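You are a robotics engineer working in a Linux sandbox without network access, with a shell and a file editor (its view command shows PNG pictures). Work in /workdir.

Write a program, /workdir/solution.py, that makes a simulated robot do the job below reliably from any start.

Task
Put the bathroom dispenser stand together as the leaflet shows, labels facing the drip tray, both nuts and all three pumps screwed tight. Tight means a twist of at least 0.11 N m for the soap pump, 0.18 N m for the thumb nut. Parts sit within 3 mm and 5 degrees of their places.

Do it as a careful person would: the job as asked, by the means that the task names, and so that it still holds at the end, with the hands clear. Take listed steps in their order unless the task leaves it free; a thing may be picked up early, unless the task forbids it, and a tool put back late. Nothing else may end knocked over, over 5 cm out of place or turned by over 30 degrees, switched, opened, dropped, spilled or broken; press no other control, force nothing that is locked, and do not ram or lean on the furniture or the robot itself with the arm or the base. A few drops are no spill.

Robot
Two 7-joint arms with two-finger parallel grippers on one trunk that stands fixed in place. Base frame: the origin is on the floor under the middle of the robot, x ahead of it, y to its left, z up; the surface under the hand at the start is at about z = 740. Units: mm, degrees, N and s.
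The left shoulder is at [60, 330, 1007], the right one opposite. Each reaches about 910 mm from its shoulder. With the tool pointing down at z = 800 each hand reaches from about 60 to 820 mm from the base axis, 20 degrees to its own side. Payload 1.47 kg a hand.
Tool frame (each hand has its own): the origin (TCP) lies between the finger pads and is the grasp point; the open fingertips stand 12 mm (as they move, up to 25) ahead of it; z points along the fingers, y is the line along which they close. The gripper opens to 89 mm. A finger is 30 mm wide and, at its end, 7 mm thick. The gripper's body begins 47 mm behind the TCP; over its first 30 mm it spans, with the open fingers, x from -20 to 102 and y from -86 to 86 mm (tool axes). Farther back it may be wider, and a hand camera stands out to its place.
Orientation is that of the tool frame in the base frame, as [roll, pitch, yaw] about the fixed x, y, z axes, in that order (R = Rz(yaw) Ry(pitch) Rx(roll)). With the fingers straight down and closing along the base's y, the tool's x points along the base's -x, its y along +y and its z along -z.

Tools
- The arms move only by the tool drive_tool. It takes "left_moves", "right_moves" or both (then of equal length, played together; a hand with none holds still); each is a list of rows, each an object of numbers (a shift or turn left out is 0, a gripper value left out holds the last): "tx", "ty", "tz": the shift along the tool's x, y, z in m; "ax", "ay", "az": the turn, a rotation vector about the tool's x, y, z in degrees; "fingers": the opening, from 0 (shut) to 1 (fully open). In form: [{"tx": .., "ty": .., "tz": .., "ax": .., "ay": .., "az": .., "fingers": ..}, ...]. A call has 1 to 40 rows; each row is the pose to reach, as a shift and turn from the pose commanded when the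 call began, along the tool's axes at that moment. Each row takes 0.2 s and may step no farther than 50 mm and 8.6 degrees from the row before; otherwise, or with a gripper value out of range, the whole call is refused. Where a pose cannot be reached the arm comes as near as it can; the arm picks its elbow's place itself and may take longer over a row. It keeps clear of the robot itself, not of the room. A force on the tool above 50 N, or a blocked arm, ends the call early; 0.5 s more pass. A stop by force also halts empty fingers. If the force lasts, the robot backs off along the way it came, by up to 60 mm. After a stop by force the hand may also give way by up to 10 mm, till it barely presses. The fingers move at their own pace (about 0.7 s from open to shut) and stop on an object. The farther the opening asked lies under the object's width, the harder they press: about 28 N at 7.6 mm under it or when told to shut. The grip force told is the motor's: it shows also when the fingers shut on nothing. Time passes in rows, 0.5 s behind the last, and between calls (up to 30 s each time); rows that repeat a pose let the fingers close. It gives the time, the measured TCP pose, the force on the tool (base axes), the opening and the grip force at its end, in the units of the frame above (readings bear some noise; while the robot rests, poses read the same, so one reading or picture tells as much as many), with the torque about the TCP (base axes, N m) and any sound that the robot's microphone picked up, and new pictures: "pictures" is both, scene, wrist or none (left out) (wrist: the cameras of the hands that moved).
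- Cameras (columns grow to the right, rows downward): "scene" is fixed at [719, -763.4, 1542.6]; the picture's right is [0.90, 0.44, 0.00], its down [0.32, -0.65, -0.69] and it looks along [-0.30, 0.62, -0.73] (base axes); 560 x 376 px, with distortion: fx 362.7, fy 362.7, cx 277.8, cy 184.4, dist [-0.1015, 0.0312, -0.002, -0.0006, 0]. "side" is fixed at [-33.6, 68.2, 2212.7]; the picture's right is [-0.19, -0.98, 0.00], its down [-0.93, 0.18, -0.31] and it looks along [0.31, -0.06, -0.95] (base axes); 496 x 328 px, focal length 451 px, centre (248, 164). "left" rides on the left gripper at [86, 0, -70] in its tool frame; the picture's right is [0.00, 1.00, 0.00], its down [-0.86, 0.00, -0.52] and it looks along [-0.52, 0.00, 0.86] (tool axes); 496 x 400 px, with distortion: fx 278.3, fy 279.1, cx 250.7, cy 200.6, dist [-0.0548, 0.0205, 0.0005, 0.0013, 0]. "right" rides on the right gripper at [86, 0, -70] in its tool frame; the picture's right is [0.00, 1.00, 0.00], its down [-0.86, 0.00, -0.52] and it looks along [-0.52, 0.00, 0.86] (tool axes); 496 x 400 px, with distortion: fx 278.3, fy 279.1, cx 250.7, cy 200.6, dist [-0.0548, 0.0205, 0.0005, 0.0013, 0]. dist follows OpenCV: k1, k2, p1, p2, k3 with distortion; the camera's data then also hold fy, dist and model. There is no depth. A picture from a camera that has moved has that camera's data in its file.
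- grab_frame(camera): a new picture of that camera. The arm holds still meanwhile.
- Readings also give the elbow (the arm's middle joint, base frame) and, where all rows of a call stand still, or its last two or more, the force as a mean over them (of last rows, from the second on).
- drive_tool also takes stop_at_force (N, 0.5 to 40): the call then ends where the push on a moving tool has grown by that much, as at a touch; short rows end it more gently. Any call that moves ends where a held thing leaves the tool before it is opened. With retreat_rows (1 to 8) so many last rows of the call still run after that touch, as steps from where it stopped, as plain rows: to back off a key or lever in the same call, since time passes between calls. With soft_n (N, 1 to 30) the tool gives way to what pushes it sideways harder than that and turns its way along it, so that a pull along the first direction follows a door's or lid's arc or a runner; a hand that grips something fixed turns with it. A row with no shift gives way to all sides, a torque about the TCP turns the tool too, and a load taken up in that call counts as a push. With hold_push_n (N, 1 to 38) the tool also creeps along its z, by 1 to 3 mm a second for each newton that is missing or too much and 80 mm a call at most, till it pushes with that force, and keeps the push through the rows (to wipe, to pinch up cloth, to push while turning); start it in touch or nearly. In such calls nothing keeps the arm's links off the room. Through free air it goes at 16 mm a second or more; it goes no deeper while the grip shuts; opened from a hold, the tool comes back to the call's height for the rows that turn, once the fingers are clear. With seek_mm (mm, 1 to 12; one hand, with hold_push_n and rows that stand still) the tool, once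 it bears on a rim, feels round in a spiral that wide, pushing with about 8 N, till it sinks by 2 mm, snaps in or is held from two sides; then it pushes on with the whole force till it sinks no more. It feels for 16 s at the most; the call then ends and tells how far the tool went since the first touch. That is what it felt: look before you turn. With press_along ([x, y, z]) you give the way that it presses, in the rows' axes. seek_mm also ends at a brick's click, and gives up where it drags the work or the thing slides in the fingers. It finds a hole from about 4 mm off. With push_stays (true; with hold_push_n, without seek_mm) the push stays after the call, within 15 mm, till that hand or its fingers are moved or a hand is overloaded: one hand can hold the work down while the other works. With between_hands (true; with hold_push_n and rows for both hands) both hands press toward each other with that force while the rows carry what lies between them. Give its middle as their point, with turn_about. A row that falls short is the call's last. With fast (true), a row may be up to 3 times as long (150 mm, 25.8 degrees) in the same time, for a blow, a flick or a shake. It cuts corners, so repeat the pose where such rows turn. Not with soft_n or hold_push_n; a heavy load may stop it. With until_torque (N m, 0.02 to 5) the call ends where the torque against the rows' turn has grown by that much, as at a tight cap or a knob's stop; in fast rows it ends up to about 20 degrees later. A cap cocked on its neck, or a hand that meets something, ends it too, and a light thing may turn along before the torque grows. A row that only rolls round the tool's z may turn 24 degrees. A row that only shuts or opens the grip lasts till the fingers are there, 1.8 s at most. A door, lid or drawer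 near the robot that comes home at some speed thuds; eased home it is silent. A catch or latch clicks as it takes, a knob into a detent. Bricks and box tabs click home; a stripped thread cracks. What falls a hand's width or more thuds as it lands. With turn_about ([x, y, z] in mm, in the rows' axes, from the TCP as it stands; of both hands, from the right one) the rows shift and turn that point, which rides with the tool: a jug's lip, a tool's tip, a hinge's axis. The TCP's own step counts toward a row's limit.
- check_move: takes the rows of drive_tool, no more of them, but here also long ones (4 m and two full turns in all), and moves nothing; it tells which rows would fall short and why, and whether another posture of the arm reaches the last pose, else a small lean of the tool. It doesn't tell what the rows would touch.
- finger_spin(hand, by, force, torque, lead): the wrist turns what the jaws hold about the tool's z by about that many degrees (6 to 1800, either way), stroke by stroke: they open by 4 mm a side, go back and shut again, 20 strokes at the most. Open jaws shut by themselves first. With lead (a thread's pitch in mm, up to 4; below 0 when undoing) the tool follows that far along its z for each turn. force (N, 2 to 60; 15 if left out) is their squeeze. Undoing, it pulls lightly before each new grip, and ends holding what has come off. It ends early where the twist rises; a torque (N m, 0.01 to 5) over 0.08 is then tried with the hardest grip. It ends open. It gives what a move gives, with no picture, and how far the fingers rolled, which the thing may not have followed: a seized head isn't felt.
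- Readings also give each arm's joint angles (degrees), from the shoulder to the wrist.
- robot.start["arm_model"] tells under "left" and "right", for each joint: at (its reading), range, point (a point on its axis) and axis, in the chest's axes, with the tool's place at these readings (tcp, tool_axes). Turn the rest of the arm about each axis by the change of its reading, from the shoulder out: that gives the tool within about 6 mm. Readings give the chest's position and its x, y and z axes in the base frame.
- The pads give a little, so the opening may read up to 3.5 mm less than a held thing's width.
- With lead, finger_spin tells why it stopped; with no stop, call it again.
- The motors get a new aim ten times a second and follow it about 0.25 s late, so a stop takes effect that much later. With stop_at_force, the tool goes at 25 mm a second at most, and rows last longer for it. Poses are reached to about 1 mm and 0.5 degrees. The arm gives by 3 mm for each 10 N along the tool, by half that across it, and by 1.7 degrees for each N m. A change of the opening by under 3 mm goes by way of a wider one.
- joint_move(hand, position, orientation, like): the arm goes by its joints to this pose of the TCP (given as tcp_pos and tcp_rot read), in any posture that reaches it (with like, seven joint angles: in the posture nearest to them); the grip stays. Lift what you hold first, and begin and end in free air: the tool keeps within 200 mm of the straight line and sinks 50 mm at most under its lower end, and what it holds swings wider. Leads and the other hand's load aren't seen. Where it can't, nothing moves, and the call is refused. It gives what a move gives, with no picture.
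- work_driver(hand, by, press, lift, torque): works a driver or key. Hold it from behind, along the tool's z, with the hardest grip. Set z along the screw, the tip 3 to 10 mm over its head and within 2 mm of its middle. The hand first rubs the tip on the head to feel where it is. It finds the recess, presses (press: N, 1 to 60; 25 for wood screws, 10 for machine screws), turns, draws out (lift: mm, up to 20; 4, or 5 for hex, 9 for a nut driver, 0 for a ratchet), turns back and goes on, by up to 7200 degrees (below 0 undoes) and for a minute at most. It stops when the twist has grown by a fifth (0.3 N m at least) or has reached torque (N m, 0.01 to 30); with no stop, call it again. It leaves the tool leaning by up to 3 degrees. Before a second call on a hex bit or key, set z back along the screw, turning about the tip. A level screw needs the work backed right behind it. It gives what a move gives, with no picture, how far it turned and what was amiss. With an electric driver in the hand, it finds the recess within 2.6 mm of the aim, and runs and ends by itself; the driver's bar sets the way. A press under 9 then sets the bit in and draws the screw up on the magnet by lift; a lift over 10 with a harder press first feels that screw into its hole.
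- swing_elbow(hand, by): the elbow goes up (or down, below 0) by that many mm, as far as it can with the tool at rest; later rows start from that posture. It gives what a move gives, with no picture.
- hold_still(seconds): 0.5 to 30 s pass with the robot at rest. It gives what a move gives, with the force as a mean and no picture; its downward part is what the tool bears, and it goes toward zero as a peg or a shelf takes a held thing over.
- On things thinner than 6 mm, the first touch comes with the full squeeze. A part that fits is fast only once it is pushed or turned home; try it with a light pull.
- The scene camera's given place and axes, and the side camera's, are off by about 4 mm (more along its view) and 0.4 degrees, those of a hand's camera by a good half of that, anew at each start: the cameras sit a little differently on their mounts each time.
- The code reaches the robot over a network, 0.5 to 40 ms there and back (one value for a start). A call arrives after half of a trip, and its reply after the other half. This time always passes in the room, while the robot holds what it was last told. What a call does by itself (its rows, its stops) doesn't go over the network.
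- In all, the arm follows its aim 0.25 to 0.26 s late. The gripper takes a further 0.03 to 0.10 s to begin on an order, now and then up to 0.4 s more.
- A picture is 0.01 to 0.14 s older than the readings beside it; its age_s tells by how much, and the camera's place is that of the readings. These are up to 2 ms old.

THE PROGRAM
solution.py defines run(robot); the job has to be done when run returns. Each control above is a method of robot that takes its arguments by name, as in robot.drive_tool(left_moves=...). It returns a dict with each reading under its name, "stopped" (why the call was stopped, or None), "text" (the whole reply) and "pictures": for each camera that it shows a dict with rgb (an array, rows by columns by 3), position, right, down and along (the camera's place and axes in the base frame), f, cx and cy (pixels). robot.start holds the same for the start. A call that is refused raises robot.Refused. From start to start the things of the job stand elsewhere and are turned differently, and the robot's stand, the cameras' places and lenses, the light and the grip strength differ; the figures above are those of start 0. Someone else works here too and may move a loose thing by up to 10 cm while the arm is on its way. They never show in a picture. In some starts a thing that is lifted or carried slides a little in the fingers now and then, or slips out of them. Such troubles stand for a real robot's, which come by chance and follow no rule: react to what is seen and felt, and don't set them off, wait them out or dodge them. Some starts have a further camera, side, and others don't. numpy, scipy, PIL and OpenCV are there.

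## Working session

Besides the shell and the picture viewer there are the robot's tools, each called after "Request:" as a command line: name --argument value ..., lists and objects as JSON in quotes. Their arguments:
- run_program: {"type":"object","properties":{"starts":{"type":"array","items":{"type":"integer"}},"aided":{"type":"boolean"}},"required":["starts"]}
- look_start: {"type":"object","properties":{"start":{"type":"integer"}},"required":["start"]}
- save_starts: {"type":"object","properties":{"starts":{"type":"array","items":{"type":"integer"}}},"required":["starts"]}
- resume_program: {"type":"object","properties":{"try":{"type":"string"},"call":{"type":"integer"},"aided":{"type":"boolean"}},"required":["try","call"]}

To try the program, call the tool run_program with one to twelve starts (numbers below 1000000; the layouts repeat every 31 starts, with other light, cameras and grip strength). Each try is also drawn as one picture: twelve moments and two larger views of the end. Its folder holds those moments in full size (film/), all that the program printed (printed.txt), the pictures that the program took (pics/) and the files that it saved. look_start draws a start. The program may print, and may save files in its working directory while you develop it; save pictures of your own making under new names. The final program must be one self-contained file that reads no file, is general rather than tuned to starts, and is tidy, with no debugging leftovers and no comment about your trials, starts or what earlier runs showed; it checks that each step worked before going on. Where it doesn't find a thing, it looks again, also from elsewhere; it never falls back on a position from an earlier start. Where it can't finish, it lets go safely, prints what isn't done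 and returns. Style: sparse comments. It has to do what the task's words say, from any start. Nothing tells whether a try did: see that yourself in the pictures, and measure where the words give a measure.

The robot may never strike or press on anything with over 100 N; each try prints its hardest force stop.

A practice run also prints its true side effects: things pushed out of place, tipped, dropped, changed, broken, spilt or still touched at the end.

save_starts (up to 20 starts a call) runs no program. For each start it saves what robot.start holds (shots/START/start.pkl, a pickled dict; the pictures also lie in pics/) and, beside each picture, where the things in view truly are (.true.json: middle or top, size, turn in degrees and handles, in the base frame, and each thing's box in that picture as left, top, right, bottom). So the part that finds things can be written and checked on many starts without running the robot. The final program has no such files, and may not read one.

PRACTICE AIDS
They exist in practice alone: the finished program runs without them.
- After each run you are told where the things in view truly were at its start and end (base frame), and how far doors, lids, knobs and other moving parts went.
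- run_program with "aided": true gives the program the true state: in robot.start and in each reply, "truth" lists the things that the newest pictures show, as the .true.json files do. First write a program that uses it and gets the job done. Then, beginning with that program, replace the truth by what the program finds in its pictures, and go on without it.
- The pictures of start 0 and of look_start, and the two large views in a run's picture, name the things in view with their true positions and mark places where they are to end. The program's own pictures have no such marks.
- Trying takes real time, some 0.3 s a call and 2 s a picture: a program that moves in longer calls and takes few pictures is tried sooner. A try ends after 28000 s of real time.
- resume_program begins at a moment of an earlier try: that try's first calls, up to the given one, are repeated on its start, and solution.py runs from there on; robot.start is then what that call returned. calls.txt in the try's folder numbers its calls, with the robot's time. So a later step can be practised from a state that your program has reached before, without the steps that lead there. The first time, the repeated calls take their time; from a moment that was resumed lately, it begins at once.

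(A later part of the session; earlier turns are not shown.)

```bash
cd /workdir; cat src/p3_fit.py
```

```text
# ---------------------------------------------------------------- pictures

CAMERA = frame(aimed((-0.517, 0, 0.856), (0, 1, 0)), (85.6, 0, -70.4))


class View:
    """A picture without distortion. Its camera's mount error is shared, and is refined in place."""

    def __init__(self, picture, mount, tool=None, opening=0, table_from=440):
        self.focal = np.array([picture["f"], picture.get("fy", picture["f"])])
        self.centre = np.array([picture["cx"], picture["cy"]])
        rgb = np.asarray(picture["rgb"])
        self.size = np.array(rgb.shape[1::-1])
        matrix = np.vstack([np.c_[np.diag(self.focal), self.centre], UP])
        maps = cv2.initUndistortRectifyMap(matrix, np.array(picture.get("dist", np.zeros(5)), float), None,
                                           matrix, tuple(self.size), cv2.CV_32FC1)
        straight = cv2.remap(rgb.astype(np.float32), *maps, cv2.INTER_CUBIC, borderMode=cv2.BORDER_REPLICATE)
        self.smooth = cv2.GaussianBlur(np.maximum(straight, 0), (0, 0), 0.6)
        place = picture["position"] if tool is None else apply(tool, CAMERA[:3, 3])
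        self.given = frame(aimed(picture["along"], picture["right"]), place)
        self.mount, self.tool, self.table_from = mount, tool, table_from
        self.free = np.zeros(rgb.shape[:2], np.float32)
        self.free[3:-3, 3:-3] = 1
        if tool is not None:
            for hull in finger_hulls(opening):
                self.paint(self.free, apply(tool, hull), 0, grow=3)

    @property
    def pose(self):
        return self.given @ shift(*self.mount[:3]) @ turn(*self.mount[3:])

    @property
    def eye(self):
        return self.pose[:3, 3]

    def project(self, points):
        local = apply(inverse(self.pose), points)
        return local[..., :2] / np.maximum(local[..., 2:], 5) * self.focal + self.centre

    def rays(self, pixels):
        flat = (np.asarray(pixels, float) - self.centre) / self.focal
        return unit(np.concatenate([flat, np.ones_like(flat[..., :1])], -1)) @ self.pose[:3, :3].T

    def paint(self, image, corners, value, grow=0):
        hull = cv2.convexHull(np.round(self.project(corners) * 8).astype(np.int32))
        cv2.fillConvexPoly(image, hull, value, shift=3)
        if grow:
            cv2.polylines(image, [hull], True, value, 2 * grow, shift=3)

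    def tones(self):
        """Logarithms of the colours, with the table's as zero."""
        def terms(pixels):
            u, v = np.moveaxis(pixels / self.size * 2 - 1, -1, 0)
            return np.stack([1 + 0 * u, u, v, u * u, u * v, v * v], -1)

        logs = np.log(self.smooth + 2)
        pixels = self.project(lattice(np.arange(self.table_from, 1000, 6), np.arange(-550, 550, 6), (TABLE,)))
        pixels = pixels[sample(self.free, pixels) > 0.5]
        if len(pixels) < 300:
            return logs - np.median(logs, (0, 1))
        values, basis = sample(logs, pixels), terms(pixels)
        light = np.vstack([np.median(values, 0), np.zeros((5, 3))])
        for width in (0.2, 0.12, 0.08):
            miss = values - basis @ light
            weighted = basis.T * np.exp(-(miss.mean(1) / width) ** 2 - (np.ptp(miss, axis=1) / 0.05) ** 2)
            stiff = np.diag([1e-6] + [0.004 * len(pixels)] * 5)
            light = np.linalg.solve(weighted @ basis + stiff, weighted @ values)
        return logs - terms(np.dstack(np.meshgrid(*map(np.arange, self.size)))) @ light

    def shades(self):
        red, green, blue = np.moveaxis(self.tones().astype(np.float32), -1, 0)
        light, chroma = (red + green + blue) / 3, np.hypot(red - green, green - blue)
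        hue, vivid = np.degrees(np.arctan2(green - blue, red - green)), ramp(chroma, 0.12, 0.22)
        dark = ramp(light, -0.35, -0.65) * ramp(chroma, 0.35, 0.22)
        sharp = cv2.GaussianBlur(np.abs(light - cv2.GaussianBlur(light, (0, 0), 2)), (0, 0), 1.5)
        ridge = light - cv2.morphologyEx(light, cv2.MORPH_OPEN, cv2.getStructuringElement(cv2.MORPH_ELLIPSE, (11, 11)))
        grey = 1 - cv2.dilate(np.maximum(vivid, cv2.blur(ramp(light, -0.8, -1.1), (5, 5))), np.ones((5, 5)))
        shades = {name: vivid * ramp(np.abs(hue - middle), width + 5, width - 3) for name, middle, width in
                  (("green", 140, 30), ("brown", 30, 19), ("wood", 53, 10), ("brass", 76, 13))}
        shades.update(dark=dark, light=1 - dark, white=ramp(light, 0.05, 0.25) * (1 - vivid),
                      cream=ramp(cv2.blur(red - blue, (3, 3)), 0.01, 0.05) * (1 - vivid),
                      steel=ramp(sharp, 0.015, 0.06) * grey,
                      plain=ramp(sharp, 0.05, 0.015) * (1 - vivid) * ramp(np.abs(light), 0.6, 0.25),
                      tube=cv2.dilate(ramp(ridge, 0.06, 0.22) * ramp(light, -0.7, -0.1), np.ones((2, 2))))
        shades["not cream"] = 1 - shades["cream"] * shades["white"]
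        return shades

    def depths(self, things):
        """How far from the eye the nearest of these things is, at each pixel."""
        pixels = np.dstack(np.meshgrid(*(np.arange(1, size, 3) for size in self.size)))
        rays = self.rays(pixels).reshape(-1, 3)
        depths = np.min([np.full(len(rays), 9999)] + [thing.entry(self.eye, rays) for thing in things], 0)
        return cv2.resize(depths.reshape(pixels.shape[:2]).astype(np.float32), tuple(self.size),
                          interpolation=cv2.INTER_NEAREST)

    def sees(self, points, blockers):
        seen = sample(self.free, self.project(points)) > 0.9
        for thing in blockers:
            if seen.any():
                seen[seen] = ~thing.hides(self.eye, points[seen])
        return seen


def sample(image, pixels):
    shape = pixels.shape[:-1]
    flat = pixels.reshape(-1, 2).astype(np.float32)
    padded = np.pad(flat, ((0, 256 - len(flat) % 256), (0, 0))).reshape(-1, 256, 2)
    values = cv2.remap(image, padded, None, cv2.INTER_LINEAR).reshape(-1, *image.shape[2:])
    return values[:len(flat)].reshape(shape + image.shape[2:])


class EdgeMatch:
    """The steps in brightness or colour that lie across a thing's visible edges in one view."""

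    def __init__(self, thing, view, blockers, reach, own=False):
        pose = view.pose
        eye = pose[:3, 3]
        rows = thing.outline(eye, max(1.5, 4 * norm(thing.middle - eye) / view.focal[0]))
        if own:
            rows = rows[~thing.hides(eye, rows[:, :3])]
        else:
            rows = rows[view.sees(rows[:, :3], [thing] + [b for b in blockers if b is not thing])]
        self.points, normals, tones = rows[:, :3], rows[:, 3:6], rows[:, 6:]
        local, local_normals = apply(inverse(pose), self.points), normals @ pose[:3, :3]
        across = unit(local_normals[:, :2])
        scale = (view.focal[0] / local[:, 2] / norm(local_normals[:, :2]))[:, None]
        lever = np.radians(np.cross(self.points - thing.pose[:3, 3], normals))
        self.by_pose = scale * np.c_[normals, lever]
        self.by_mount = -scale * np.c_[local_normals, np.radians(np.cross(local, local_normals))]

        pitch = 0.7
        steps = np.arange(-reach - 2, reach + 2.01, pitch)
        pixels = view.project(self.points)[:, None] + steps[:, None] * across[:, None]
        along = across[:, None, ::-1] * [1, -1]
        profile = np.mean([sample(view.smooth, pixels + k * along) for k in (-1.2, 0, 1.2)], 0)
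        slope = (profile[:, 2:] - profile[:, :-2]) / (2 * pitch) / (profile.mean(1, keepdims=True) + 30)
        size = norm(slope) / np.sqrt(3) * (tones * slope.sum(-1) <= 0)
        before, at, after = size[:, :-2], size[:, 1:-1], size[:, 2:]
        peak = (at > before) & (at >= after)
        if not own:
            peak &= sample(view.free, pixels[:, 2:-2]) > 0.5
        self.offsets = steps[2:-2] + pitch * 0.5 * (before - after) / np.minimum(before - 2 * at + after, -1e-9) * peak
        self.strength = peak * at ** 2 / (at ** 2 + 0.04 ** 2)

    def support(self, width=1.0):
        return np.max(self.strength * np.exp(-0.5 * (self.offsets / width) ** 2), 1, initial=0)

    def pull(self, moved, width):
        misses = self.offsets - moved[:, None]
        weights = self.strength * np.exp(-0.5 * (misses / width) ** 2)
        total = weights.sum(1)
        return (weights * self.offsets).sum(1) / (total + 1e-9), total / (total + 0.15)


def freedom(shifts, turns, axes=np.eye(3)):
    """How far a pose may be off along and about these axes, as a basis of twists."""
    return np.kron(np.eye(2), axes) * np.r_[shifts, turns]


FLAT = freedom((20, 20, 0), (0, 0, 15))
TUMBLED = freedom((10, 10, 6), (10, 10, 10))
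MOUNT_SPREAD = np.array([2.0, 2.0, 2.0, 0.2, 0.2, 0.2])


def fit(thing, views, blockers, basis=FLAT, widths=(4, 2, 1)):
    """Moves the thing till its edges meet those in the views; gives the part of them that is borne out."""
    total = np.zeros(basis.shape[1])
    for width in widths:
        matches = [EdgeMatch(thing, view, blockers, 2.5 * width) for view in views]
        step = np.zeros_like(total)
        for _ in range(8):
            normal, right = np.eye(len(step)), -total
            for match in matches:
                jacobian = match.by_pose @ basis
                target, weight = match.pull(jacobian @ step, width)
                weighted = jacobian.T * weight / (1 + width) ** 2
                normal, right = normal + weighted @ jacobian, right + weighted @ target
            step = np.linalg.solve(normal, right)
        thing.pose, total = nudged(thing.pose, basis @ step), total + step
    return edge_support(thing, views, blockers)


def best_fit(thing, variants, views, blockers, *fitting):
    results = []
    for thing.pose in variants:
        results.append((fit(thing, views, blockers, *fitting), evidence(thing, views, blockers), thing.pose))
    score, _, thing.pose = max(results, key=lambda result: result[1])
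    return score


def edge_shares(thing, views, blockers):
    return np.concatenate([EdgeMatch(thing, view, blockers, 2).support() for view in views])


def edge_support(thing, views, blockers):
    shares = edge_shares(thing, views, blockers)
    return shares.sum() / (len(shares) + 5)


def evidence(thing, views, blockers):
    """How much more of its edges is borne out than chance would give."""
    return np.sum(edge_shares(thing, views, blockers) - 0.25)


def calibrate(things, views, blockers, fingers=(), widths=(2, 1.2, 0.8, 0.8)):
    """Refines the cameras' mounts together with the poses of things that stand on the table."""
    mounts = list({id(view.mount): view.mount for view in views}.values())
    count = 6 * (len(things) + len(mounts))
    slot = {id(item): slice(6 * i, 6 * i + 6) for i, item in enumerate(list(things) + mounts)}
    for width in widths:
        pairs = [(t, v, EdgeMatch(t, v, blockers, 2.5 * width)) for t in things for v in views]
        pairs += [(None, v, EdgeMatch(ShutFingers(v.tool), v, (), 4 * width, own=True)) for v in fingers]
        step = np.zeros(count)
        for _ in range(8):
            normal, right = np.eye(count), np.zeros(count)
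            for mount in mounts:
                right[slot[id(mount)]] = -mount / MOUNT_SPREAD
            for thing, view, match in pairs:
                jacobian = np.zeros((len(match.points), count))
                jacobian[:, slot[id(view.mount)]] = match.by_mount * MOUNT_SPREAD
                if thing:
                    jacobian[:, slot[id(thing)]] = match.by_pose @ FLAT
                target, weight = match.pull(jacobian @ step, width if thing else 1.5 * width)
                weighted = jacobian.T * weight / (1 + width) ** 2
                normal, right = normal + weighted @ jacobian, right + weighted @ target
            step = np.linalg.solve(normal, right)
        for thing in things:
            thing.pose = nudged(thing.pose, FLAT @ step[slot[id(thing)]])
        for mount in mounts:
            mount += MOUNT_SPREAD * step[slot[id(mount)]]


def shade_support(thing, views, blockers):
    """How well the views show the thing's shades where it is thought to be."""
    others, result = [b for b in blockers if b is not thing], 1.0
    for shade, points in thing.probes:
        points = apply(thing.pose, points)
        values = np.concatenate([sample(v.shades[shade], v.project(points))[v.sees(points, others)] for v in views])
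        result *= (values.sum() + 0.3) / (len(values) + 1)
    return result ** (1 / len(thing.probes))


def support(thing, views, blockers):
    return edge_support(thing, views, blockers) * np.sqrt(shade_support(thing, views, blockers))


def likely_poses(thing, rests, views, known, region, count, doubt):
    """Where in the region, in which of these rests and how turned the thing best meets its probes.

    Doubt is the weight, counted in views, that speaks against every place.
    """
    step = 3 if thing.bounds.half.max() < 60 else 5
    margin = int(norm(thing.bounds.half) / step) * 2 + 12
    xs, ys = (np.arange(low - margin * step, high + margin * step, step) for low, high in region)
    grid = np.stack(np.meshgrid(xs, ys, 0, indexing="ij"), -1)[:, :, 0]
    usable = [view.free.copy() for view in views]
    for view, mask in zip(views, usable):
        for other in known:
            if other.colour in (thing.colour, "white") or (other.colour, thing.colour) == ("wood", "brown"):
                for solid in other.solids:
                    view.paint(mask, apply(other.pose, solid.corners), 0, grow=1)

    depths = [view.depths(known) for view in views]

    @functools.cache
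    def layer(shade, level):
        total, weight, points = 0.1, doubt, grid + (TABLE + 5 * level) * UP
        for view, mask, depth in zip(views, usable, depths):
            pixels = view.project(points).astype(np.float32)
            seen = cv2.remap(mask if shade == thing.colour else view.free, pixels, None, cv2.INTER_NEAREST)
            seen *= cv2.remap(depth, pixels, None, cv2.INTER_NEAREST) > norm(points - view.eye) - 10
            total = total + seen * cv2.remap(view.shades[shade], pixels, None, cv2.INTER_LINEAR)
            weight = weight + seen
        return total / weight

    def strip(image, i, j):
        return image[margin + i:len(xs) - margin + i, margin + j:len(ys) - margin + j]

    floor = np.full(grid.shape[:2], TABLE)
    for other in known:
        for solid in other.solids:
            corners = apply(other.pose, solid.corners)
            hull = cv2.convexHull(((corners[:, :2] - grid[0, 0, :2]) / step).astype(np.int32)[:, ::-1].copy())
            floor = np.maximum(floor, cv2.fillConvexPoly(np.zeros_like(floor), hull, corners[:, 2].max()))
    floor = strip(ndimage.maximum_filter(floor, 2 * int(norm(thing.bounds.half) / step) + 1), 0, 0)

    poses, best = [], np.zeros(floor.shape, np.float32)
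    which = np.zeros(best.shape, int)
    for rest in rests:
        period = thing.period if rest[2, 2] > 0.999 else 360
        borne = floor > TABLE + apply(rest, thing.skin(10))[:, 2].min() - 15
        for yaw in np.arange(0, period, thing.yaw_step) if borne.any() else ():
            poses.append(turn(z=yaw) @ rest)
            score = borne
            for shade, points in thing.probes:
                cells = np.round(apply(poses[-1], points) / [step, step, 5]).astype(int).tolist()
                score = score * sum(strip(layer(shade, k), i, j) for i, j, k in cells) / len(cells)
            which[score > best], best = len(poses) - 1, np.maximum(best, score)
    peaks = np.argwhere((best == ndimage.maximum_filter(best, 7)) & (best > 0.2 ** len(thing.probes)))
    peaks = sorted(map(tuple, peaks), key=lambda cell: -best[cell])[:count]
    return [shift(*(strip(grid, 0, 0)[cell] + TABLE * UP)) @ poses[which[cell]] for cell in peaks]


def spout_turns(pump, views, blockers):
    """The two turns of a pump about its axis that put the spout on something dark."""
    poses = [pump.pose @ turn(z=roll) for roll in range(0, 360, 10)]
    tips = np.array([apply(pose, lattice((0,), (-20, -25, -30), (96,))) for pose in poses])
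    dark = sum(sample(view.shades["dark"] * view.free, view.project(tips)).sum(1) for view in views)
    room = [tips[..., 2] - TABLE] + [other.distance(tips) for other in blockers if other is not pump]
    dark = (dark + 0.1) * (np.min(room, (0, 2)) > -3)
    dark = dark * (dark >= ndimage.maximum_filter1d(dark, 7, mode="wrap"))
    return [poses[i] for i in np.argsort(-dark)[:2]]


def settle(thing, views, blockers):
    """Fits the thing from where it roughly is; gives how well edges and shades bear the result out."""
    if isinstance(thing, Pump):
        fit(thing, views, blockers, TUMBLED, (6, 3))
        best_fit(thing, spout_turns(thing, views, blockers), views, blockers, TUMBLED, (3, 1.5, 1))
    else:
        moves, basis = (thing.mistaken_for, FLAT) if thing.flat else (thing.rolled, TUMBLED)
        best_fit(thing, [thing.pose] + [thing.pose @ move for move in moves], views, blockers, basis, (6, 3, 1.5, 1))
    return support(thing, views, blockers)


def settle_upright(thing, views, blockers):
    """Fits the thing in a seat, where it can only shift and turn a little."""
    spouted = isinstance(thing, Pump)
    poses = [thing.pose] + (spout_turns(thing, views, blockers) if spouted else [])
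    best_fit(thing, poses, views, blockers, freedom((1.5, 1.5, 1), (0, 0, 15 if spouted else 2)), (4, 2, 1))
    return support(thing, views, blockers)


def in_seat(thing, views, blockers):
    """Refines the pose of a thing that is taken to be in its seat; False if the views don't bear that out."""
    height, score = thing.pose[2, 3], settle_upright(thing, views, blockers)
    seated, backing = thing.pose, evidence(thing, views, blockers)
    fit(thing, views, blockers, TUMBLED)
    askew = not thing.seated and evidence(thing, views, blockers) > 1.3 * backing
    thing.pose = seated
    return thing.seated and not askew and score > 0.8 * thing.sure and abs(seated[2, 3] - height) < 2.8


def find_in_hand(thing, expected, view, opening):
    """A held thing's pose in the tool's frame, as it may have sunk or swung; None if it isn't there."""
    def fitted(far, tilt):
        model.pose, give = tool @ shift(*far * sink) @ turn_about(pads, y=tilt) @ expected, 3.5 if far or tilt else 1.5
        if model.distance(apply(tool, pads[None]))[0] > 12:
            return 0, 0, None
        basis = freedom((give, 0.3, give), (0.3 + play, give, 0.3 + play), tool[:3, :3])
        basis[:3] += np.cross(np.radians(basis[3:].T), model.pose[:3, 3] - apply(tool, pads)).T
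        score = fit(model, [view], [], np.c_[basis, np.r_[0, 0, 0, 5 * play * model.pose[:3, 2]]], (6, 3, 1.5, 1))
        local = inverse(tool) @ model.pose
        moved, swung = norm(apply(local @ inverse(expected), pads) - pads), angle_between(local[:3, 2], expected[:3, 2])
        likely = 1 - 0.25 * ramp(moved, 2, 10) - 0.2 * ramp(swung, 4, 15)
        return likely * score * np.sum(edge_shares(model, [view], []) - 0.1), score, local

    tool, pads, sink = view.tool, (finger_reach(opening) - 7) * UP, -view.tool[2, :3] * [1, 0, 1]
    model, play = (HeldPump(tool @ expected), 1) if isinstance(thing, Pump) else (type(thing)(pose=tool @ expected), 0)
    if len(edge_shares(model, [view], [])) < 30:
        return expected
    results = [fitted(far, 0) for far in (0, 7, 16, 26, 36, 46)]
    if max(score for _, score, _ in results) < 0.5:
        results += [fitted(far, sense * tilt) for far in (0, 7, 20) for tilt in (10, 20, 30, 42) for sense in (-1, 1)]
    _, score, local = max(results, key=lambda result: result[0])
    return local if score > 0.25 else None


def unsteadiness(thing, known):
    """From 0 to 1, as the thing would float, or be sunk in the table or in another thing."""
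    skin = apply(thing.pose, thing.skin(6))
    solid = [other for other in known if not (isinstance(other, Bottle) and isinstance(thing, (Bar, Pump)))]
    return ramp(max(gaps(skin, 0, known).min(), -np.percentile(gaps(skin, 0, solid), 3)), 2, 8)


def search(thing, views, known, region):
    """Puts the thing where the views show it best, resting on the table; gives how sure that is."""
    results = [(0, None)]
    for thing.pose in likely_poses(thing, thing.rests, views, known, region, 6, 0.3):
        showing = [view for view in views if view.sees(thing.corners, ()).any()]
        if showing:
            score = settle(thing, showing, known + thing.riders)
            core = apply(thing.pose, [solid.mid for solid in thing.solids[:2]])
            if all(other.distance(core).min() > -1 for other in known):
                results.append((score, thing.pose))
    score, thing.pose = max(results, key=lambda result: result[0])
    return score


def search_fallen(thing, views, known, region):
    """The same for a thing that may lie anyhow, on others or in its seat, which takes two views to tell."""
    def judged(liking=1.0):
        shown = sum(view.sees(apply(thing.pose, thing.probes[0][1]), known).mean() for view in views)
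        trust = liking * ramp(shown, 0.7, 1.6) * (1 - 0.6 * unsteadiness(thing, known))
        rank = evidence(thing, views, known) * shade_support(thing, views, known) ** 0.3
        return trust * rank, trust * support(thing, views, known), thing.pose

    rough, results = [], [(0, 0, None)]
    poses = likely_poses(thing, thing.rests, views, known, region, 3, 1)
    poses += likely_poses(thing, thing.tumbles(), views, known, region, 6, 1.5)
    if thing.target is not None:
        seat = thing.target.poses[0]
        for depth in {0, thing.target.sink / 2, thing.target.sink}:
            thing.pose = shift(z=-depth) @ seat
            settle_upright(thing, views, known)
            results.append(judged(1.3 if thing.seated else 1))
        poses += [shift(z=4) @ seat] + [shift(z=10) @ seat @ turn(z=yaw) @ turn(x=20) for yaw in range(0, 360, 90)]
    for thing.pose in poses:
        if thing.flat:
            settle(thing, views, known)
            results.append(judged(1.07))
        fit(thing, views, known, TUMBLED, (6, 3, 1.5))
        rough.append(judged())
    for *_, thing.pose in sorted(rough, key=lambda result: -result[0])[:3]:
        settle(thing, views, known)
        results.append(judged())
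    _, score, thing.pose = max(results, key=lambda result: result[0])
    return score


def find_label(bottle, blockers):
    """Turns the bottle's frame so that -y is the labelled face; else gives the faces that are still in doubt."""
    others, contrasts = [b for b in blockers if b is not bottle], np.full(4, np.nan)
    faces = np.array([bottle.pose @ turn(z=90 * side) for side in range(4)])
    blank_heights = (10, 16, 22) if bottle.flat else (85, 87, 89)
    for side, face in enumerate(faces):
        label, blank = (apply(face, lattice((-8, 0, 8), (-21.8,), z)) for z in ((40, 48, 62, 70), blank_heights))
        best = 0.22
        for view in bottle.views:
            facing = unit(label.mean(0) - view.eye) @ face[:3, 1]
            seen = [points[view.sees(points, others)] for points in (label, blank)]
            if facing > best and min(map(len, seen)) > 3:
                inner, outer = (np.median(np.log(sample(view.smooth, view.project(p)) + 2).mean(1)) for p in seen)
                contrasts[side], best = (outer - inner) * (1 if bottle.colour == "cream" else -1), facing
    likely = contrasts > 0.6 if np.any(contrasts > 0.6) else ~(contrasts < 0.4)
    if likely.sum() == 1:
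        bottle.pose, bottle.label_found = faces[likely][0], True
    return -faces[likely if likely.any() else ~likely, :3, 1]
```

```bash
cd /workdir; cat src/p4_arm.py
```

```text
# ---------------------------------------------------------------- arms

FELL_SHORT = "the hand fell short"


def about(axis, point, angles):
    """Poses that turn about a line, one for each angle."""
    poses = np.tile(np.eye(4), (len(angles), 1, 1))
    poses[:, :3, :3] = Rotation.from_rotvec(np.outer(angles, axis), degrees=True).as_matrix()
    poses[:, :3, 3] = point - poses[:, :3, :3] @ point
    return poses


def signed_angle(a, b, axis):
    return np.degrees(np.arctan2(np.sum(np.cross(a, b) * axis, -1), np.sum(a * b, -1)))


class Chain:
    """An arm's kinematics. Its postures keep the elbow up, in the plane of shoulder and wrist."""

    def __init__(self, model, chest):
        self.limits = np.array(model["range"], float)
        self.axes, self.points = unit(model["axis"]) @ chest[:3, :3].T, apply(chest, model["point"])
        self.tool = chest @ frame(aimed(model["tool_axes"][2], model["tool_axes"][0]), model["tcp"])
        links = self.links(-np.array([model["at"]]))[0]
        self.axes = np.einsum("kij,kj->ki", links[:, :3, :3], self.axes)
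        self.points = np.einsum("kij,kj->ki", links[:, :3, :3], self.points) + links[:, :3, 3]
        self.tool, self.shoulder = links[6] @ self.tool, self.points[1]

    def links(self, joints):
        steps = [about(*joint) for joint in zip(self.axes, self.points, np.transpose(joints))]
        return np.stack(list(itertools.accumulate(steps, np.matmul)), 1)

    def forward(self, joints):
        return self.links(joints)[:, 6] @ self.tool

    def reaching(self, wrist):
        """Azimuth, upper arm's rise and forearm's rise that bring the wrist here, and the reach left over."""
        upper, fore = (d[0] + 1j * d[2] for d in (self.points[3] - self.shoulder, self.points[5] - self.points[3]))
        d = wrist - self.shoulder
        span = norm(d[..., :2]) + 1j * d[..., 2]
        cosine = (abs(upper) ** 2 + abs(span) ** 2 - abs(fore) ** 2) / (2 * abs(upper) * abs(span))
        elbow = abs(upper) * np.exp(1j * (np.angle(span) + np.arccos(np.clip(cosine, -1, 1))))
        spare = abs(upper) + abs(fore) - abs(span)
        return np.arctan2(d[..., 1], d[..., 0]), np.angle(elbow / upper), np.angle((span - elbow) / fore), spare

    def solve(self, poses, near=None, spare=6):
        """Joint angles for each pose; NaN where it is out of reach."""
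        def wrist(moves):
            point = moves[..., :3, :3] @ self.points[5] + moves[..., :3, 3]
            azimuth, upper, fore, left = self.reaching(point)
            rise = fore + np.arctan2(self.axes[4, 2], self.axes[4, 0])
            forearm = np.stack([np.cos(rise) * np.cos(azimuth), np.cos(rise) * np.sin(azimuth), np.sin(rise)], -1)
            return azimuth, upper, fore, left, forearm, moves[..., :3, :3] @ self.axes[5]

        moves = np.reshape(poses, (-1, 4, 4)) @ inverse(self.tool)
        rolls = np.linspace(*self.limits[6] + [4, -4], 58)
        *_, forearm, hinge = wrist(moves[:, None] @ about(self.axes[6], self.points[6], -rolls))
        skew = np.sum(forearm * hinge, -1)
        rows, cols = np.nonzero(skew[:, :-1] * skew[:, 1:] < 0)
        result = np.full((len(moves), 7), np.nan)
        if not len(rows):
            return result
        roll = rolls[cols] + (rolls[1] - rolls[0]) * skew[rows, cols] / (skew[rows, cols] - skew[rows, cols + 1])
        azimuth, upper, fore, left, forearm, hinge = wrist(moves[rows] @ about(self.axes[6], self.points[6], -roll))
        level = np.c_[-np.sin(azimuth), np.cos(azimuth), 0 * azimuth] * self.axes[5, 1]
        ahead = moves[rows, :3, :3] @ self.axes[6]
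        joints = np.c_[np.degrees(azimuth) * self.axes[0, 2], -np.degrees(upper) * self.axes[1, 1], 0 * roll,
                       np.degrees(upper - fore) * self.axes[3, 1], signed_angle(level, hinge, forearm),
                       signed_angle(forearm * (self.axes[4] @ self.axes[6]), ahead, hinge), roll]
        joints[:, 3] = (joints[:, 3] + 90) % 360 - 90
        good = (left > spare) & np.all((joints > self.limits[:, 0] + 4) & (joints < self.limits[:, 1] - 4), 1)
        if near is None:
            cost = np.abs(joints[:, 4])
        else:
            cost = np.abs(joints - np.broadcast_to(near, result.shape)[rows]).max(1)
        order = np.argsort(-cost[good])
        result[rows[good][order]] = joints[good][order]
        return result


class Arm:
    """One arm's readings and moves. Its aim is the pose last commanded."""

    def __init__(self, robot, state, side):
        self.robot, self.state, self.side = robot, state, side
        self.outward = 1 if side == "left" else -1
        chest = frame(np.transpose(state["chest axes"]), state["chest position"])
        self.chain = Chain(state["arm_model"][side], chest)
        self.mount, self.aim, self.asked, self.held = np.zeros(6), self.pose, self.opening, None

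    def reading(self, name):
        return np.array(self.state[f"{self.side}_{name}"], float)

    @property
    def pose(self):
        return frame(Rotation.from_euler("xyz", self.reading("tcp_rot"), degrees=True).as_matrix(),
                     self.reading("tcp_pos"))

    @property
    def joints(self):
        return self.reading("joint angles")

    @property
    def posture(self):
        """The joint angles that the chain gives for the aim."""
        joints = self.chain.solve(self.aim, self.joints, spare=0)[0]
        return joints if np.abs(joints - self.joints).max() < 90 else self.joints

    @property
    def opening(self):
        return float(self.reading("grip_width"))

    @property
    def empty(self):
        return self.opening < 2

    @property
    def wound(self):
        """The last joint's angle, counted clockwise as seen from behind the hand."""
        return self.joints[6] * np.sign(self.chain.axes[6] @ self.chain.tool[:3, 2])

    def call(self, name, **arguments):
        try:
            reply = getattr(self.robot, name)(**arguments)
        except self.robot.Refused as refusal:
            raise Trouble(f"the {self.side} arm refused {name}: {refusal}") from refusal
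        self.state.update(reply)
        return reply

    def look(self, table_from):
        picture = self.call("grab_frame", camera=self.side)["pictures"][self.side]
        return View(picture, self.mount, self.pose, self.opening, table_from)

    def send(self, twists, **options):
        rows = [dict(zip(("tx", "ty", "tz", "ax", "ay", "az"), (twist / np.repeat([1000, 1], 3)).tolist()),
                     fingers=float(np.clip(self.asked / OPEN, 0, 1))) for twist in np.array(twists, float)]
        return self.call("drive_tool", **{f"{self.side}_moves": rows}, **options)["stopped"]

    @property
    def lag(self):
        """How far the hand is from its aim, beyond what the force on it explains."""
        return norm((self.aim - self.pose)[:3, 3]) - 0.3 * norm(self.reading("ft_force"))

    def drive(self, twists, **options):
        """Sends rows of shift and turn from the aim; gives the reason if it was stopped."""
        stopped = self.send(twists, **options)
        self.aim = self.aim @ shift(*twists[-1][:3]) @ turn(*twists[-1][3:])
        if not stopped and "hold_push_n" not in options and self.lag > 4:
            stopped = self.send([np.zeros(6)])
        if not stopped and "hold_push_n" not in options:
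            stopped = FELL_SHORT if self.lag > 15 or norm(rotation_between(self.aim, self.pose)) > 8 else None
        if stopped or "hold_push_n" in options or self.lag > 4:
            self.aim = self.pose
        if self.held and self.empty:
            raise Trouble(f"the {self.held.name} slipped out")
        return stopped

    def follow(self, poses, **options):
        for first in range(0, len(poses), 40):
            steps = [inverse(self.aim) @ pose for pose in poses[first:first + 40]]
            stopped = self.drive([np.r_[step[:3, 3], rotation_between(np.eye(4), step)] for step in steps], **options)
            if stopped:
                return stopped
        return None

    def line(self, goal, step=25, **options):
        far, angle = norm(goal[:3, 3] - self.aim[:3, 3]), norm(rotation_between(self.aim, goal))
        count = int(max(far / step, angle / min(8, step))) + 1
        return self.follow([blend(self.aim, goal, (i + 1) / count) for i in range(count)], **options)

    def slide(self, way, **options):
        return self.line(shift(*way) @ self.aim, **options)

    def line_up(self, goal, within=0.6, angle=0.4, **options):
        """Corrects what the readings show to be left of the way to the goal. Small moves overshoot."""
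        for attempt in range(5):
            offset, askew = (goal - self.pose)[:3, 3], rotation_between(self.pose, goal)
            askew *= norm(askew) > angle and attempt < 2
            if norm(offset * [1, 1, 0.3]) < within and not askew.any():
                break
            offset *= np.interp(norm(offset), (1.5, 3), (0.7, 1))
            stopped = self.line(nudged(self.aim, np.r_[offset, askew]), **options)
            if stopped or norm(self.reading("ft_force")[:2]) > 4:
                return stopped
        return None

    def raise_elbow(self):
        if abs(self.joints[2]) > 35:
            self.call("swing_elbow", hand=self.side, by=300)

    def travel(self, path, room):
        """Drives the tool along the poses that these postures give, slowly where there is little room."""
        poses = self.chain.forward(path)
        turns = Rotation.from_matrix(poses[1:, :3, :3] @ np.swapaxes(poses[:-1, :3, :3], 1, 2)).magnitude()
        rows = np.max([norm(np.diff(poses[:, :3, 3], axis=0)) / 47, np.degrees(turns) / 8.1,
                       np.abs(np.diff(path, axis=0)).max(1) / 11], 0)
        room = ndimage.minimum_filter1d(np.r_[10, room[1:-1], 10], 7)
        done = np.r_[0, np.cumsum(rows * np.interp(room[1:], (8, 30), (2.2, 1)) + 1e-6)]
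        marks = np.linspace(0, done[-1], int(done[-1]) + 2)[1:]
        return self.follow(self.chain.forward(np.transpose([np.interp(marks, done, angles) for angles in path.T])))

    def roll(self, angle, step=23.5, **options):
        count = int(abs(angle) / step) + 1
        return self.drive([(0, 0, 0, 0, 0, angle * (i + 1) / count) for i in range(count)], **options)

    def grip(self, opening):
        self.asked = opening
        self.drive([np.zeros(6)])
        return self.opening

    def jump(self, joints):
        goal = self.chain.forward(joints[None])[0]
        angles = Rotation.from_matrix(goal[:3, :3]).as_euler("xyz", degrees=True)
        stopped = self.call("joint_move", hand=self.side, position=goal[:3, 3].tolist(),
                            orientation=angles.tolist(), like=joints.tolist())["stopped"]
        self.aim = self.pose if stopped else goal
        return stopped
```

```bash
cd /workdir; cat src/p5_room.py
```

```text
# ---------------------------------------------------------------- room to move
# Hands and arms are clouds of balls: rows of x, y, z and radius.

DOWN = frame(np.diag([-1.0, 1.0, -1.0]))
TRUNK_FRONT, AMPLE, SAG = 150.0, 30.0, 25.0


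def box_balls(box, margin):
    radius = min(box.half.min(), 14)
    centres = box.mid + lattice(*[np.linspace(-s, s, int(np.ceil(1.6 * s / radius)) + 1) for s in box.half - radius])
    return np.c_[centres, np.full(len(centres), radius + margin)]


@functools.cache
def hand_balls(opening):
    tip, y = finger_reach(opening), opening / 2
    finger = np.vstack([box_balls(Box(15, (y, y + 6.5), (tip - 45, tip)), 0),
                        box_balls(Box(9, (y, y + 13), (tip - 45, tip - 12)), 0),
                        box_balls(Box(17, (y, y + 19), (tip - 52, tip - 38)), 2),
                        box_balls(Box(17, (20, 54 + 0.38 * opening), (-75, -40)), 3)])
    body = [Box((-25, 33), 52, (-150, -45)), Box((-56, -33), 18, (-115, -80)),
            Box((77, 112), 13, (-96, -64)), Box((37, 95), 13, (-128, -88))]
    wrist = [(0, 0, -back, 46) for back in (135, 165, 195, 225, 255)]
    return np.vstack([finger, finger * [1, -1, 1, 1], *(box_balls(box, 5) for box in body), wrist])


def placed(poses, points):
    return points[:, :3] @ np.swapaxes(poses[..., :3, :3], -1, -2) + poses[..., None, :3, 3]


def shifted(pose, shifts):
    poses = np.tile(pose, (len(shifts), 1, 1))
    poses[:, :3, 3] += shifts
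    return poses


def gaps(centres, radii, things, table=TABLE, trunk=TRUNK_FRONT, most=AMPLE):
    """How far each ball is from the things, the table and the trunk."""
    radii = np.broadcast_to(radii, centres.shape[:-1]).ravel()
    flat = centres.reshape(-1, 3)
    result = np.minimum(np.minimum(flat[:, 2] - table, flat[:, 0] - trunk) - radii, most)
    for thing in things:
        corners = apply(thing.pose, thing.bounds.corners)
        near = np.flatnonzero(flat[:, 2] - radii < corners[:, 2].max() + most)
        for k in (0, 1):
            near = near[np.abs(flat[near, k] - corners[:, k].mean()) - radii[near] < np.ptp(corners[:, k]) / 2 + most]
        if len(near):
            found = thing.distance(flat[near], radii[near] + most) - radii[near]
            result[near] = np.minimum(result[near], found)
    return result.reshape(centres.shape[:-1])


def hand_gap(poses, opening, things, **limits):
    balls = hand_balls(round(opening))
    return gaps(placed(poses, balls), balls[:, 3], things, **limits).min(-1)


def arm_gap(arm, joints, things):
    links, chain = arm.chain.links(joints), arm.chain
    elbow, wrist = (placed(links[:, k], chain.points[k:k + 1]) for k in (3, 5))
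    parts = np.linspace(0, 1, 8)[:, None]
    centres = elbow + parts * (wrist - elbow)
    return gaps(centres, 58, things, trunk=-np.inf).min(-1)


def strain(joints):
    """How awkward postures are; infinite where they are of no use."""
    bend, twist, pitch, roll = joints[..., 3], np.abs(joints[..., 4]), joints[..., 5], np.abs(joints[..., 6])
    cost = (ramp(bend, 65, 40) + 2 * ramp(twist, 50, 125) + ramp(pitch, 100, 128) + 1.5 * ramp(pitch, 25, 5)
            + ramp(roll, 130, 168))
    return np.where((twist < 125) & (pitch > -50) & (pitch < 128) & (roll < 168), cost, np.inf)


def way_length(a, b):
    return np.abs(a - b).max(-1) / 100


def slide(arm, joints, pose, way, opening, things, least):
    """The posture at the end of a straight shift of the hand; None where reach or room is lacking."""
    count = int(norm(way) / 9) + 1
    poses = shifted(pose, np.linspace(0, 1, count + 1)[1:, None] * way)
    path = arm.chain.solve(poses, joints)
    if not np.isfinite(strain(path)).all() or np.abs(np.diff(np.vstack([joints, path]), axis=0)).max() > 9:
        return None
    if hand_gap(poses, opening, things).min() < least or arm_gap(arm, path, things).min() < 0:
        return None
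    return path[-1]


def climb(arm, joints):
    """Postures that lift the hand in steps of 10 mm: straight up as far as the arm can, then from the shoulder."""
    pose, path = arm.chain.forward(joints[None])[0], [joints]
    step = np.degrees(10 / max(norm((pose[:3, 3] - arm.chain.shoulder)[:2]), 300))
    for posture in arm.chain.solve(shifted(pose, np.arange(10, 500, 10)[:, None] * UP), joints):
        if not np.isfinite(strain(posture)) or np.abs(posture - path[-1]).max() > 9:
            pitch = np.cos(np.radians(path[-1][4])) * (path[-1][5] < 125)
            posture = path[-1] + step * np.array([0, -1, 0, 0, 0, pitch, 0])
        path.append(posture)


def can_climb(arm, joints, opening, things):
    room = hand_gap(arm.chain.forward(climb(arm, joints)[:12]), opening, things)
    return room.min() > min(room[0], 8) - 1


def route(arm, end, things, floor):
    """Postures that lead to this one, as low as there is room, and the room at each."""
    def room(path, sag=0):
        poses = arm.chain.forward(path)
        carried = AMPLE if load is None else gaps(placed(poses, load) - sag * UP, 0, things).min(-1)
        hand = hand_gap(poses, arm.opening if arm.held else arm.asked, things, table=floor)
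        return np.minimum(np.minimum(hand, arm_gap(arm, path, things) + 10), carried)

    load = arm.held and apply(arm.held.local, arm.held.skin(10))
    climbs = [climb(arm, joints) for joints in (arm.posture, end)]
    heights = [arm.chain.forward(path[:1])[0, 2, 3] for path in climbs]
    for height in (0, 840, 880, 920, 960, 1000, 1050, 1120, 1200):
        up, down = (path[:max(0, int(height - z) // 10) + 1] for path, z in zip(climbs, heights))
        across = np.linspace(up[-1], down[-1], int(np.abs(up[-1] - down[-1]).max() / 2) + 2)
        rooms = [room(up), room(across, SAG), room(down)]
        done = np.linspace(0, 8 * np.abs(up[-1] - down[-1]).max(), len(across))
        needed = np.minimum(np.minimum(rooms[0][0] + 0.2 * done, rooms[2][0] + 0.2 * done[::-1]), 22)
        if np.all(rooms[1] > needed - 2) and all(gap.min() > min(gap[0], 8) - 2 for gap in rooms[::2]):
            return np.vstack([up, across, down[::-1]]), np.r_[rooms[0], rooms[1], rooms[2][::-1]]
    return None


def camera_poses(point, distance, ways):
    """Tool poses that look at the point from these directions, with the point above the fingers in the picture."""
    return np.array([frame(aimed(-way, side * np.cross(UP, way)), point + distance * way) @ turn(x=-12)
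                     for way in ways for side in (1, -1)]) @ inverse(CAMERA)


def directions(*rises):
    return np.vstack([circle(12) * np.cos(rise) + UP * np.sin(rise) for rise in np.radians(rises)])


# ---------------------------------------------------------------- plans for moving a thing

Margins = collections.namedtuple("Margins", "gap room")
ROOMY, NARROW, RELEASE, LIFT = Margins(14, 0.8), Margins(7, -1.5), Margins(8, -1.5), 45 * UP


class Target:
    """Poses at which a thing may be set down, on a base or else on the table.

    Gates are the heights at which the hand lines up on the way down; slack is how high the thing may be let go,
    sink how far it goes down when it is screwed on.
    """

    def __init__(self, poses, base=None, gates=(), slack=4, sink=0, costs=0, from_above=False):
        self.local, self.base, self.gates, self.slack, self.sink = np.array(poses), base, gates, slack, sink
        self.costs, self.from_above, self.hover = costs + np.zeros(len(poses)), from_above, max((15, *gates)) + 28

    @property
    def poses(self):
        return self.base.pose @ self.local if self.base else self.local

    def holds(self, thing):
        """Whether the thing is there already."""
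        if thing.pose is None or self.base.pose is None:
            return False
        pose = min(self.poses, key=lambda pose: norm(rotation_between(pose, thing.pose)))
        off = apply(thing.pose, thing.spine) - apply(pose, thing.spine)
        return norm(off[:, :2]).max() < 5.5 and -2 - self.sink < off[:, 2].min() and off[:, 2].max() < 2


Grasp = collections.namedtuple("Grasp", "pose width cost")
Pick = collections.namedtuple("Pick", "arm grasp approach joints lift margins")
Place = collections.namedtuple("Place", "target index joints retreat")


@functools.cache
def grasps_of(kind):
    """The tool poses, in a thing's frame, that its holds allow."""
    thing, result = kind(pose=np.eye(4)), []
    for point, way, width, depths, cost in kind.holds:
        for rank, depth in enumerate(depths):
            poses = np.array([frame(aimed(np.multiply(way, way[2]) - UP, side * np.cross(UP, way)), point) @ turn(y=lean)
                              @ shift(z=depth - finger_reach(width)) for side in (1, -1) for lean in range(0, 360, 15)])
            centres = [(placed(poses, balls), balls[:, 3])
                       for balls in (hand_balls(round(width + gap)) for gap in (3, ROOMY.gap))]
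            free = np.min([(thing.distance(c, 60) - radii).min(1) for c, radii in centres], 0) > 0.5
            result += [Grasp(pose, width, cost + 0.6 * rank) for pose in poses[free]]
    return result


def free_shifts(thing, ways, things, overlap):
    skin, parts = apply(thing.pose, thing.skin(6)), np.linspace(0, 1, 13)[1:, None, None]
    least = np.minimum(gaps(skin, 0, things, table=0), 0) - overlap
    return [way for way in ways if np.all(gaps(skin + parts * way, 0, things, table=0) > least)]


def exits(thing, things):
    """The shifts that draw a thing clear of its neighbours, to where it can be lifted away."""
    def clear(ways):
        return [way for way in free_shifts(thing, ways, things, 2.5)
                if free_shifts(thing.placed_at(shift(*way) @ thing.pose), [70 * UP], things, 2.5)]

    return clear([LIFT]) or clear([110 * way + rise * UP for rise in (30, 8) for way in circle(16)])


def plan_pick(arm, thing, grasp, things, lifts, margins):
    def leads_out(way):
        end = slide(arm, joints[0], pose, way, grasp.width, things, room - 0.3)
        return end is not None and can_climb(arm, end, grasp.width, things)

    pose, opening, room = thing.pose @ grasp.pose, grasp.width + margins.gap, margins.room
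    joints = arm.chain.solve(pose)
    if not np.isfinite(strain(joints[0])) or arm_gap(arm, joints, things)[0] < 0:
        return None
    if min(hand_gap(pose, width, things) for width in (opening, grasp.width)) < room:
        return None
    lift = next(filter(leads_out, lifts), None)
    for approach in (-75 * pose[:3, 2], 75 * UP, 75 * unit(UP - pose[:3, 2])) if lift is not None else ():
        standoff = slide(arm, joints[0], pose, approach, opening, things + [thing], room)
        if standoff is not None and can_climb(arm, standoff, opening, things + [thing]):
            return Pick(arm, grasp, approach, standoff, lift, margins)
    return None


def plan_place(arm, thing, grasp, target, index, things):
    set_down = thing.placed_at(target.poses[index])
    pose, opening = shift(z=target.slack / 2) @ set_down.pose @ grasp.pose, grasp.width + RELEASE.gap
    joints = arm.chain.solve(pose)
    if not np.isfinite(strain(joints[0])) or arm_gap(arm, joints, things)[0] < 0:
        return None
    hover = slide(arm, joints[0], pose, target.hover * UP, grasp.width, things, RELEASE.room)
    for retreat in (-60 * pose[:3, 2], 60 * UP, 60 * unit(UP - pose[:3, 2])) if hover is not None else ():
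        clear = slide(arm, joints[0], pose, retreat, opening, things + [set_down], RELEASE.room)
        if clear is not None and can_climb(arm, clear, opening, things + [set_down]):
            return Place(target, index, hover, retreat)
    return None


def pose_cost(poses, joints):
    """Favours an easy posture, a hand that points down and a camera that is not under it."""
    lean, camera = np.degrees(np.arccos(np.clip(-poses[..., 2, 2], -1, 1))), poses[..., 2, 0]
    return np.where(lean < 100, strain(joints) + lean / 40 + 2 * ramp(camera, -0.4, -0.9), np.inf)


def pick_options(arms, thing, things, margins):
    """Rows of arm, grasp, posture and cost for the likeliest ways to take a thing."""
    options, grasps = [], grasps_of(type(thing))
    for width in {grasp.width for grasp in grasps}:
        chosen = [grasp for grasp in grasps if grasp.width == width]
        poses = thing.pose @ np.array([grasp.pose for grasp in chosen])
        kept = np.flatnonzero(poses[:, 2, 2] < 0.15)
        kept = kept[hand_gap(poses[kept], width, []) > margins.room]
        room = np.minimum(*(hand_gap(poses[kept], width + gap, things, most=8) for gap in (0, margins.gap)))
        kept, room = kept[room > margins.room], room[room > margins.room]
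        for arm in arms if len(kept) else ():
            joints = arm.chain.solve(poses[kept])
            costs = pose_cost(poses[kept], joints) + way_length(joints, arm.joints) + 3 * ramp(room, 4, margins.room)
            options += [(arm, chosen[i], posture, cost + chosen[i].cost)
                        for i, posture, cost in zip(kept, joints, costs) if np.isfinite(cost)]
    return sorted(options, key=lambda option: option[3])[:4000 // max(1, len(arms))]


def pairings(options, target, things):
    """Pairs of an option's and a target pose's number, the likeliest first."""
    options, rows = options[:max(40, 9000 // len(target.local))], []
    for number, (arm, grasp, joints, cost) in enumerate(options):
        if not target.from_above or grasp.pose[2, 2] < -0.99:
            poses = shift(z=target.slack / 2) @ target.poses @ grasp.pose
            if poses[0, 2, 2] < 0.18 or target.base is None:
                ends = arm.chain.solve(poses)
                costs = cost + target.costs + pose_cost(poses, ends) + way_length(ends, joints)
                rows += [(costs[i], number, i, poses[i], grasp.width) for i in np.flatnonzero(np.isfinite(costs))]
    rows.sort(key=lambda row: row[0])
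    for first in range(0, min(len(rows), 1500), 100):
        batch = [(cost, number, i, hand_gap(pose, width + RELEASE.gap, things, most=8))
                 for cost, number, i, pose, width in rows[first:first + 100]]
        batch.sort(key=lambda row: row[0] + 3 * ramp(row[3], 5, RELEASE.room))
        yield from (row[1:3] for row in batch if row[3] > RELEASE.room)


def plan_move(arms, thing, target, things, margins=ROOMY, accept=lambda pose: True):
    """A pick and a place that bring the thing to the target, or None."""
    lifts = exits(thing, things)
    if margins is NARROW and not lifts:
        lifts = [way for way in exits(thing, [other for other in things if not other.loose]) if way is LIFT]
    options = pick_options(arms, thing, things, margins) if lifts else []
    pick_for = functools.cache(lambda n: plan_pick(options[n][0], thing, options[n][1], things, lifts, margins))
    rejected = []
    for number, index in pairings(options, target, things):
        spine = apply(target.poses[index], thing.spine)
        pick = all(norm(spine - other).max() > 1 for other in rejected) and pick_for(number)
        place = pick and plan_place(pick.arm, thing, pick.grasp, target, index, things)
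        if place and accept(target.poses[index]):
            return pick, place
        rejected += [spine] * bool(place)
        if len(rejected) > 9:
            break
    return None


def free_spots(thing, things, area, liked, count=60):
    """A target of resting poses on the open table; liked gives a cost for each place."""
    spots = lattice(*(np.arange(low, high, 30) for low, high in area), (TABLE,))
    skin, poses, costs = thing.skin(30), [], []
    for rest, yaw in itertools.product(thing.set_downs, range(0, 360, 30)):
        turned = shifted(turn(z=yaw) @ rest, spots)
        points = placed(turned, skin)
        room = gaps(points, 0, things, table=0, most=60).min(1)
        inside = np.all((points[..., :2] > area[:, 0]) & (points[..., :2] < area[:, 1]), (1, 2))
        cost = np.where(inside & (room > 15), 3 * ramp(room, 60, 15) + liked(spots) - 4 * rest[2, 2], np.inf)
        best = np.argsort(cost)[yaw // 30 % 3:3 * count // (12 * len(thing.set_downs)):3]
        poses += [turned[i] for i in best if np.isfinite(cost[i])]
        costs += [cost[i] for i in best if np.isfinite(cost[i])]
    if not poses:
        raise Trouble(f"there is no room on the table for the {thing.name}")
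    return Target(poses, costs=np.array(costs))


# ---------------------------------------------------------------- plans for dragging

UPRIGHT_REACH, FRICTION_RADIUS, LEEWAY = 684.0, 120.0, 38.0


def fingertip_options(arms, spot, leans, things, least):
    """Rows of cost, arm, tool pose and posture that put the shut fingertips just over this spot, the best first."""
    tools = np.array([spot @ shift(z=10 + lean / 4) @ turn(*lean * way) @ turn(z=yaw) @ DOWN @ shift(z=8 - finger_reach(0))
                      for yaw in range(0, 360, 30) for lean in leans for way in circle(8 if lean else 1)])
    room = np.min([hand_gap(shift(z=height) @ tools, 0, things, most=8) for height in (60, 30, 15, 0)], 0)
    options = [(cost, arm, tool, posture) for arm in arms for joints in [arm.chain.solve(tools)]
               for cost, tool, posture, gap in zip(pose_cost(tools, joints), tools, joints, room)
               if np.isfinite(cost) and gap > least]
    return [option for option in sorted(options, key=lambda option: option[0])[:40]
            if slide(option[1], option[3], option[2], 70 * UP, 0, things, least) is not None]


def likeliest_pick(arms, thing, things, lifts, margins):
    options = pick_options(arms, thing, things, margins)[:10] if lifts else ()
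    return next(filter(None, (plan_pick(arm, thing, grasp, things, lifts, margins) for arm, grasp, *_ in options)), None)


def can_take(arms, thing, things):
    return likeliest_pick(arms, thing, things, exits(thing, things), NARROW) is not None


def plan_shove(arms, cover, home, thing, things):
    """A pick whose lift slides the cover off the thing, to a place near its home."""
    def shoved(way):
        return cover.placed_at(shift(*way) @ cover.pose)

    ways = free_shifts(cover, home + LEEWAY * circle(16) - cover.middle, things + [thing], 0)
    for way in sorted(ways, key=lambda way: -shoved(way).distance(thing.corners).mean())[:5]:
        if norm(way) > 10 and can_take(arms, thing, things + [shoved(way)]):
            pick = likeliest_pick(arms, cover, things + [thing], [way + 3 * UP], ROOMY)
            if pick:
                return pick
    return None


def plan_nudge(arms, thing, things):
    """Arm, the pose of shut fingers on a thing's top, and a pull that brings it where it can be taken."""
    def room(pull):
        return gaps(skin[skin[:, 2] > thing.middle[2]] + pull, 0, things, table=0).mean() - norm(pull) / 30

    skin, middle = apply(thing.pose, thing.skin(6)), apply(thing.pose, thing.holds[0][0])
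    above = np.r_[middle[:2], TABLE + 300]
    top = above - UP * min(thing.entry(above, -UP[None])[0], above[2] - middle[2])
    options = fingertip_options(arms, shift(*top - 5 * UP), range(0, 50, 10), things, 2)
    pulls = free_shifts(thing, [far * way for far in (12, 30, 60, 130) for way in circle(16)], things, 3.5)
    for pull in sorted(pulls, key=room, reverse=True) if options else ():
        if can_take(arms, thing.placed_at(shift(*pull) @ thing.pose), things):
            for _, arm, tool, joints in options:
                if slide(arm, joints, tool, pull, 0, things, 2) is not None:
                    return arm, tool, pull
    return None


def spare_reach(arms, poses):
    """The reach left to an upright hand at the farthest place where something is screwed on."""
    places = placed(poses, lattice(SOCKETS + POSTS, (ROW,), (0,)))[..., :2]
    return UPRIGHT_REACH - np.min([norm(places - arm.chain.shoulder[:2]) for arm in arms], 0).max(-1)


def dragged(pose, hook, pulls, steps=8):
    """The stand's poses along the way, for each straight pull at this point of it."""
    poses = [np.tile(pose, (len(pulls), 1, 1))]
    for _ in range(steps):
        lever = poses[-1][:, :3, :3] @ hook
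        angles = np.cross(lever, pulls / steps)[:, 2] / (FRICTION_RADIUS ** 2 + hook @ hook)
        moved = about(UP, np.zeros(3), np.degrees(angles)) @ poses[-1]
        moved[:, :3, 3] = poses[-1][:, :3, 3] + lever + pulls / steps - moved[:, :3, :3] @ hook
        poses.append(moved)
    return np.stack(poses, 1)


def plan_drag(arms, stand, things, area):
    """Arm, hooked tool pose, pull, the stand's poses on the way and the loose things that are in it."""
    def clear_of_posts(tool, pull, poses):
        tools = shifted(tool, np.outer(np.linspace(0, 1, len(poses)), pull) + 17 * unit(pull) - 2 * UP)
        balls = placed(np.linalg.inv(poses) @ tools, hand_balls(0))
        return all((post.distance(balls) - hand_balls(0)[:, 3]).min() > 4 for post in stand.solids[5:])

    pulls = lattice(np.arange(-260, 41, 20), np.arange(-280, 281, 20), (0,))
    rim, fixed, options = Box(142, 55, (6, 6.1)).skin(20)[::2], [t for t in things if not t.loose], []
    for socket in SOCKETS:
        hooks = fingertip_options(arms, stand.pose @ shift(socket, ROW, PLATE), (0, 10, 20), fixed + [stand], 1.5)
        poses = dragged(stand.pose, np.array([socket, ROW, 0]), pulls)
        spare, over_edge = spare_reach(arms, poses[:, -1]), area[0, 0] - placed(poses[:, -1], rim)[..., 0].min(1)
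        gain = spare > min(0, spare_reach(arms, stand.pose) + 40)
        for i in np.flatnonzero(gain & (over_edge < 45)) if hooks else ():
            swept = placed(poses[i], rim)
            close = [t for t in things if gaps(swept[1:], 0, [t], table=0).min()
                     < min(25 if isinstance(t, Bottle) else 12, gaps(swept[0], 0, [t], table=0).min() - 1)]
            if all(t.loose for t in close):
                cost = (hooks[0][0] + norm(pulls[i]) / 100 + sum(1 + norm(t.bounds.half) / 40 for t in close)
                        + 2 * ramp(spare[i], 30, 0) + 12 * ramp(spare[i], 0, -120) + 4 * ramp(over_edge[i], 10, 45))
                options.append((cost, hooks, pulls[i], poses[i], close))
    for _, hooks, pull, poses, close in sorted(options, key=lambda option: option[0])[:150]:
        rest = [t for t in things if t not in close]
        for _, arm, tool, joints in hooks:
            ways = (pull + 22 * unit(pull), 70 * UP)
            if clear_of_posts(tool, pull, poses) and all(
                    slide(arm, joints, tool, way, 0, rest, 4) is not None for way in ways):
                return arm, tool, pull, poses, close
    return None
```

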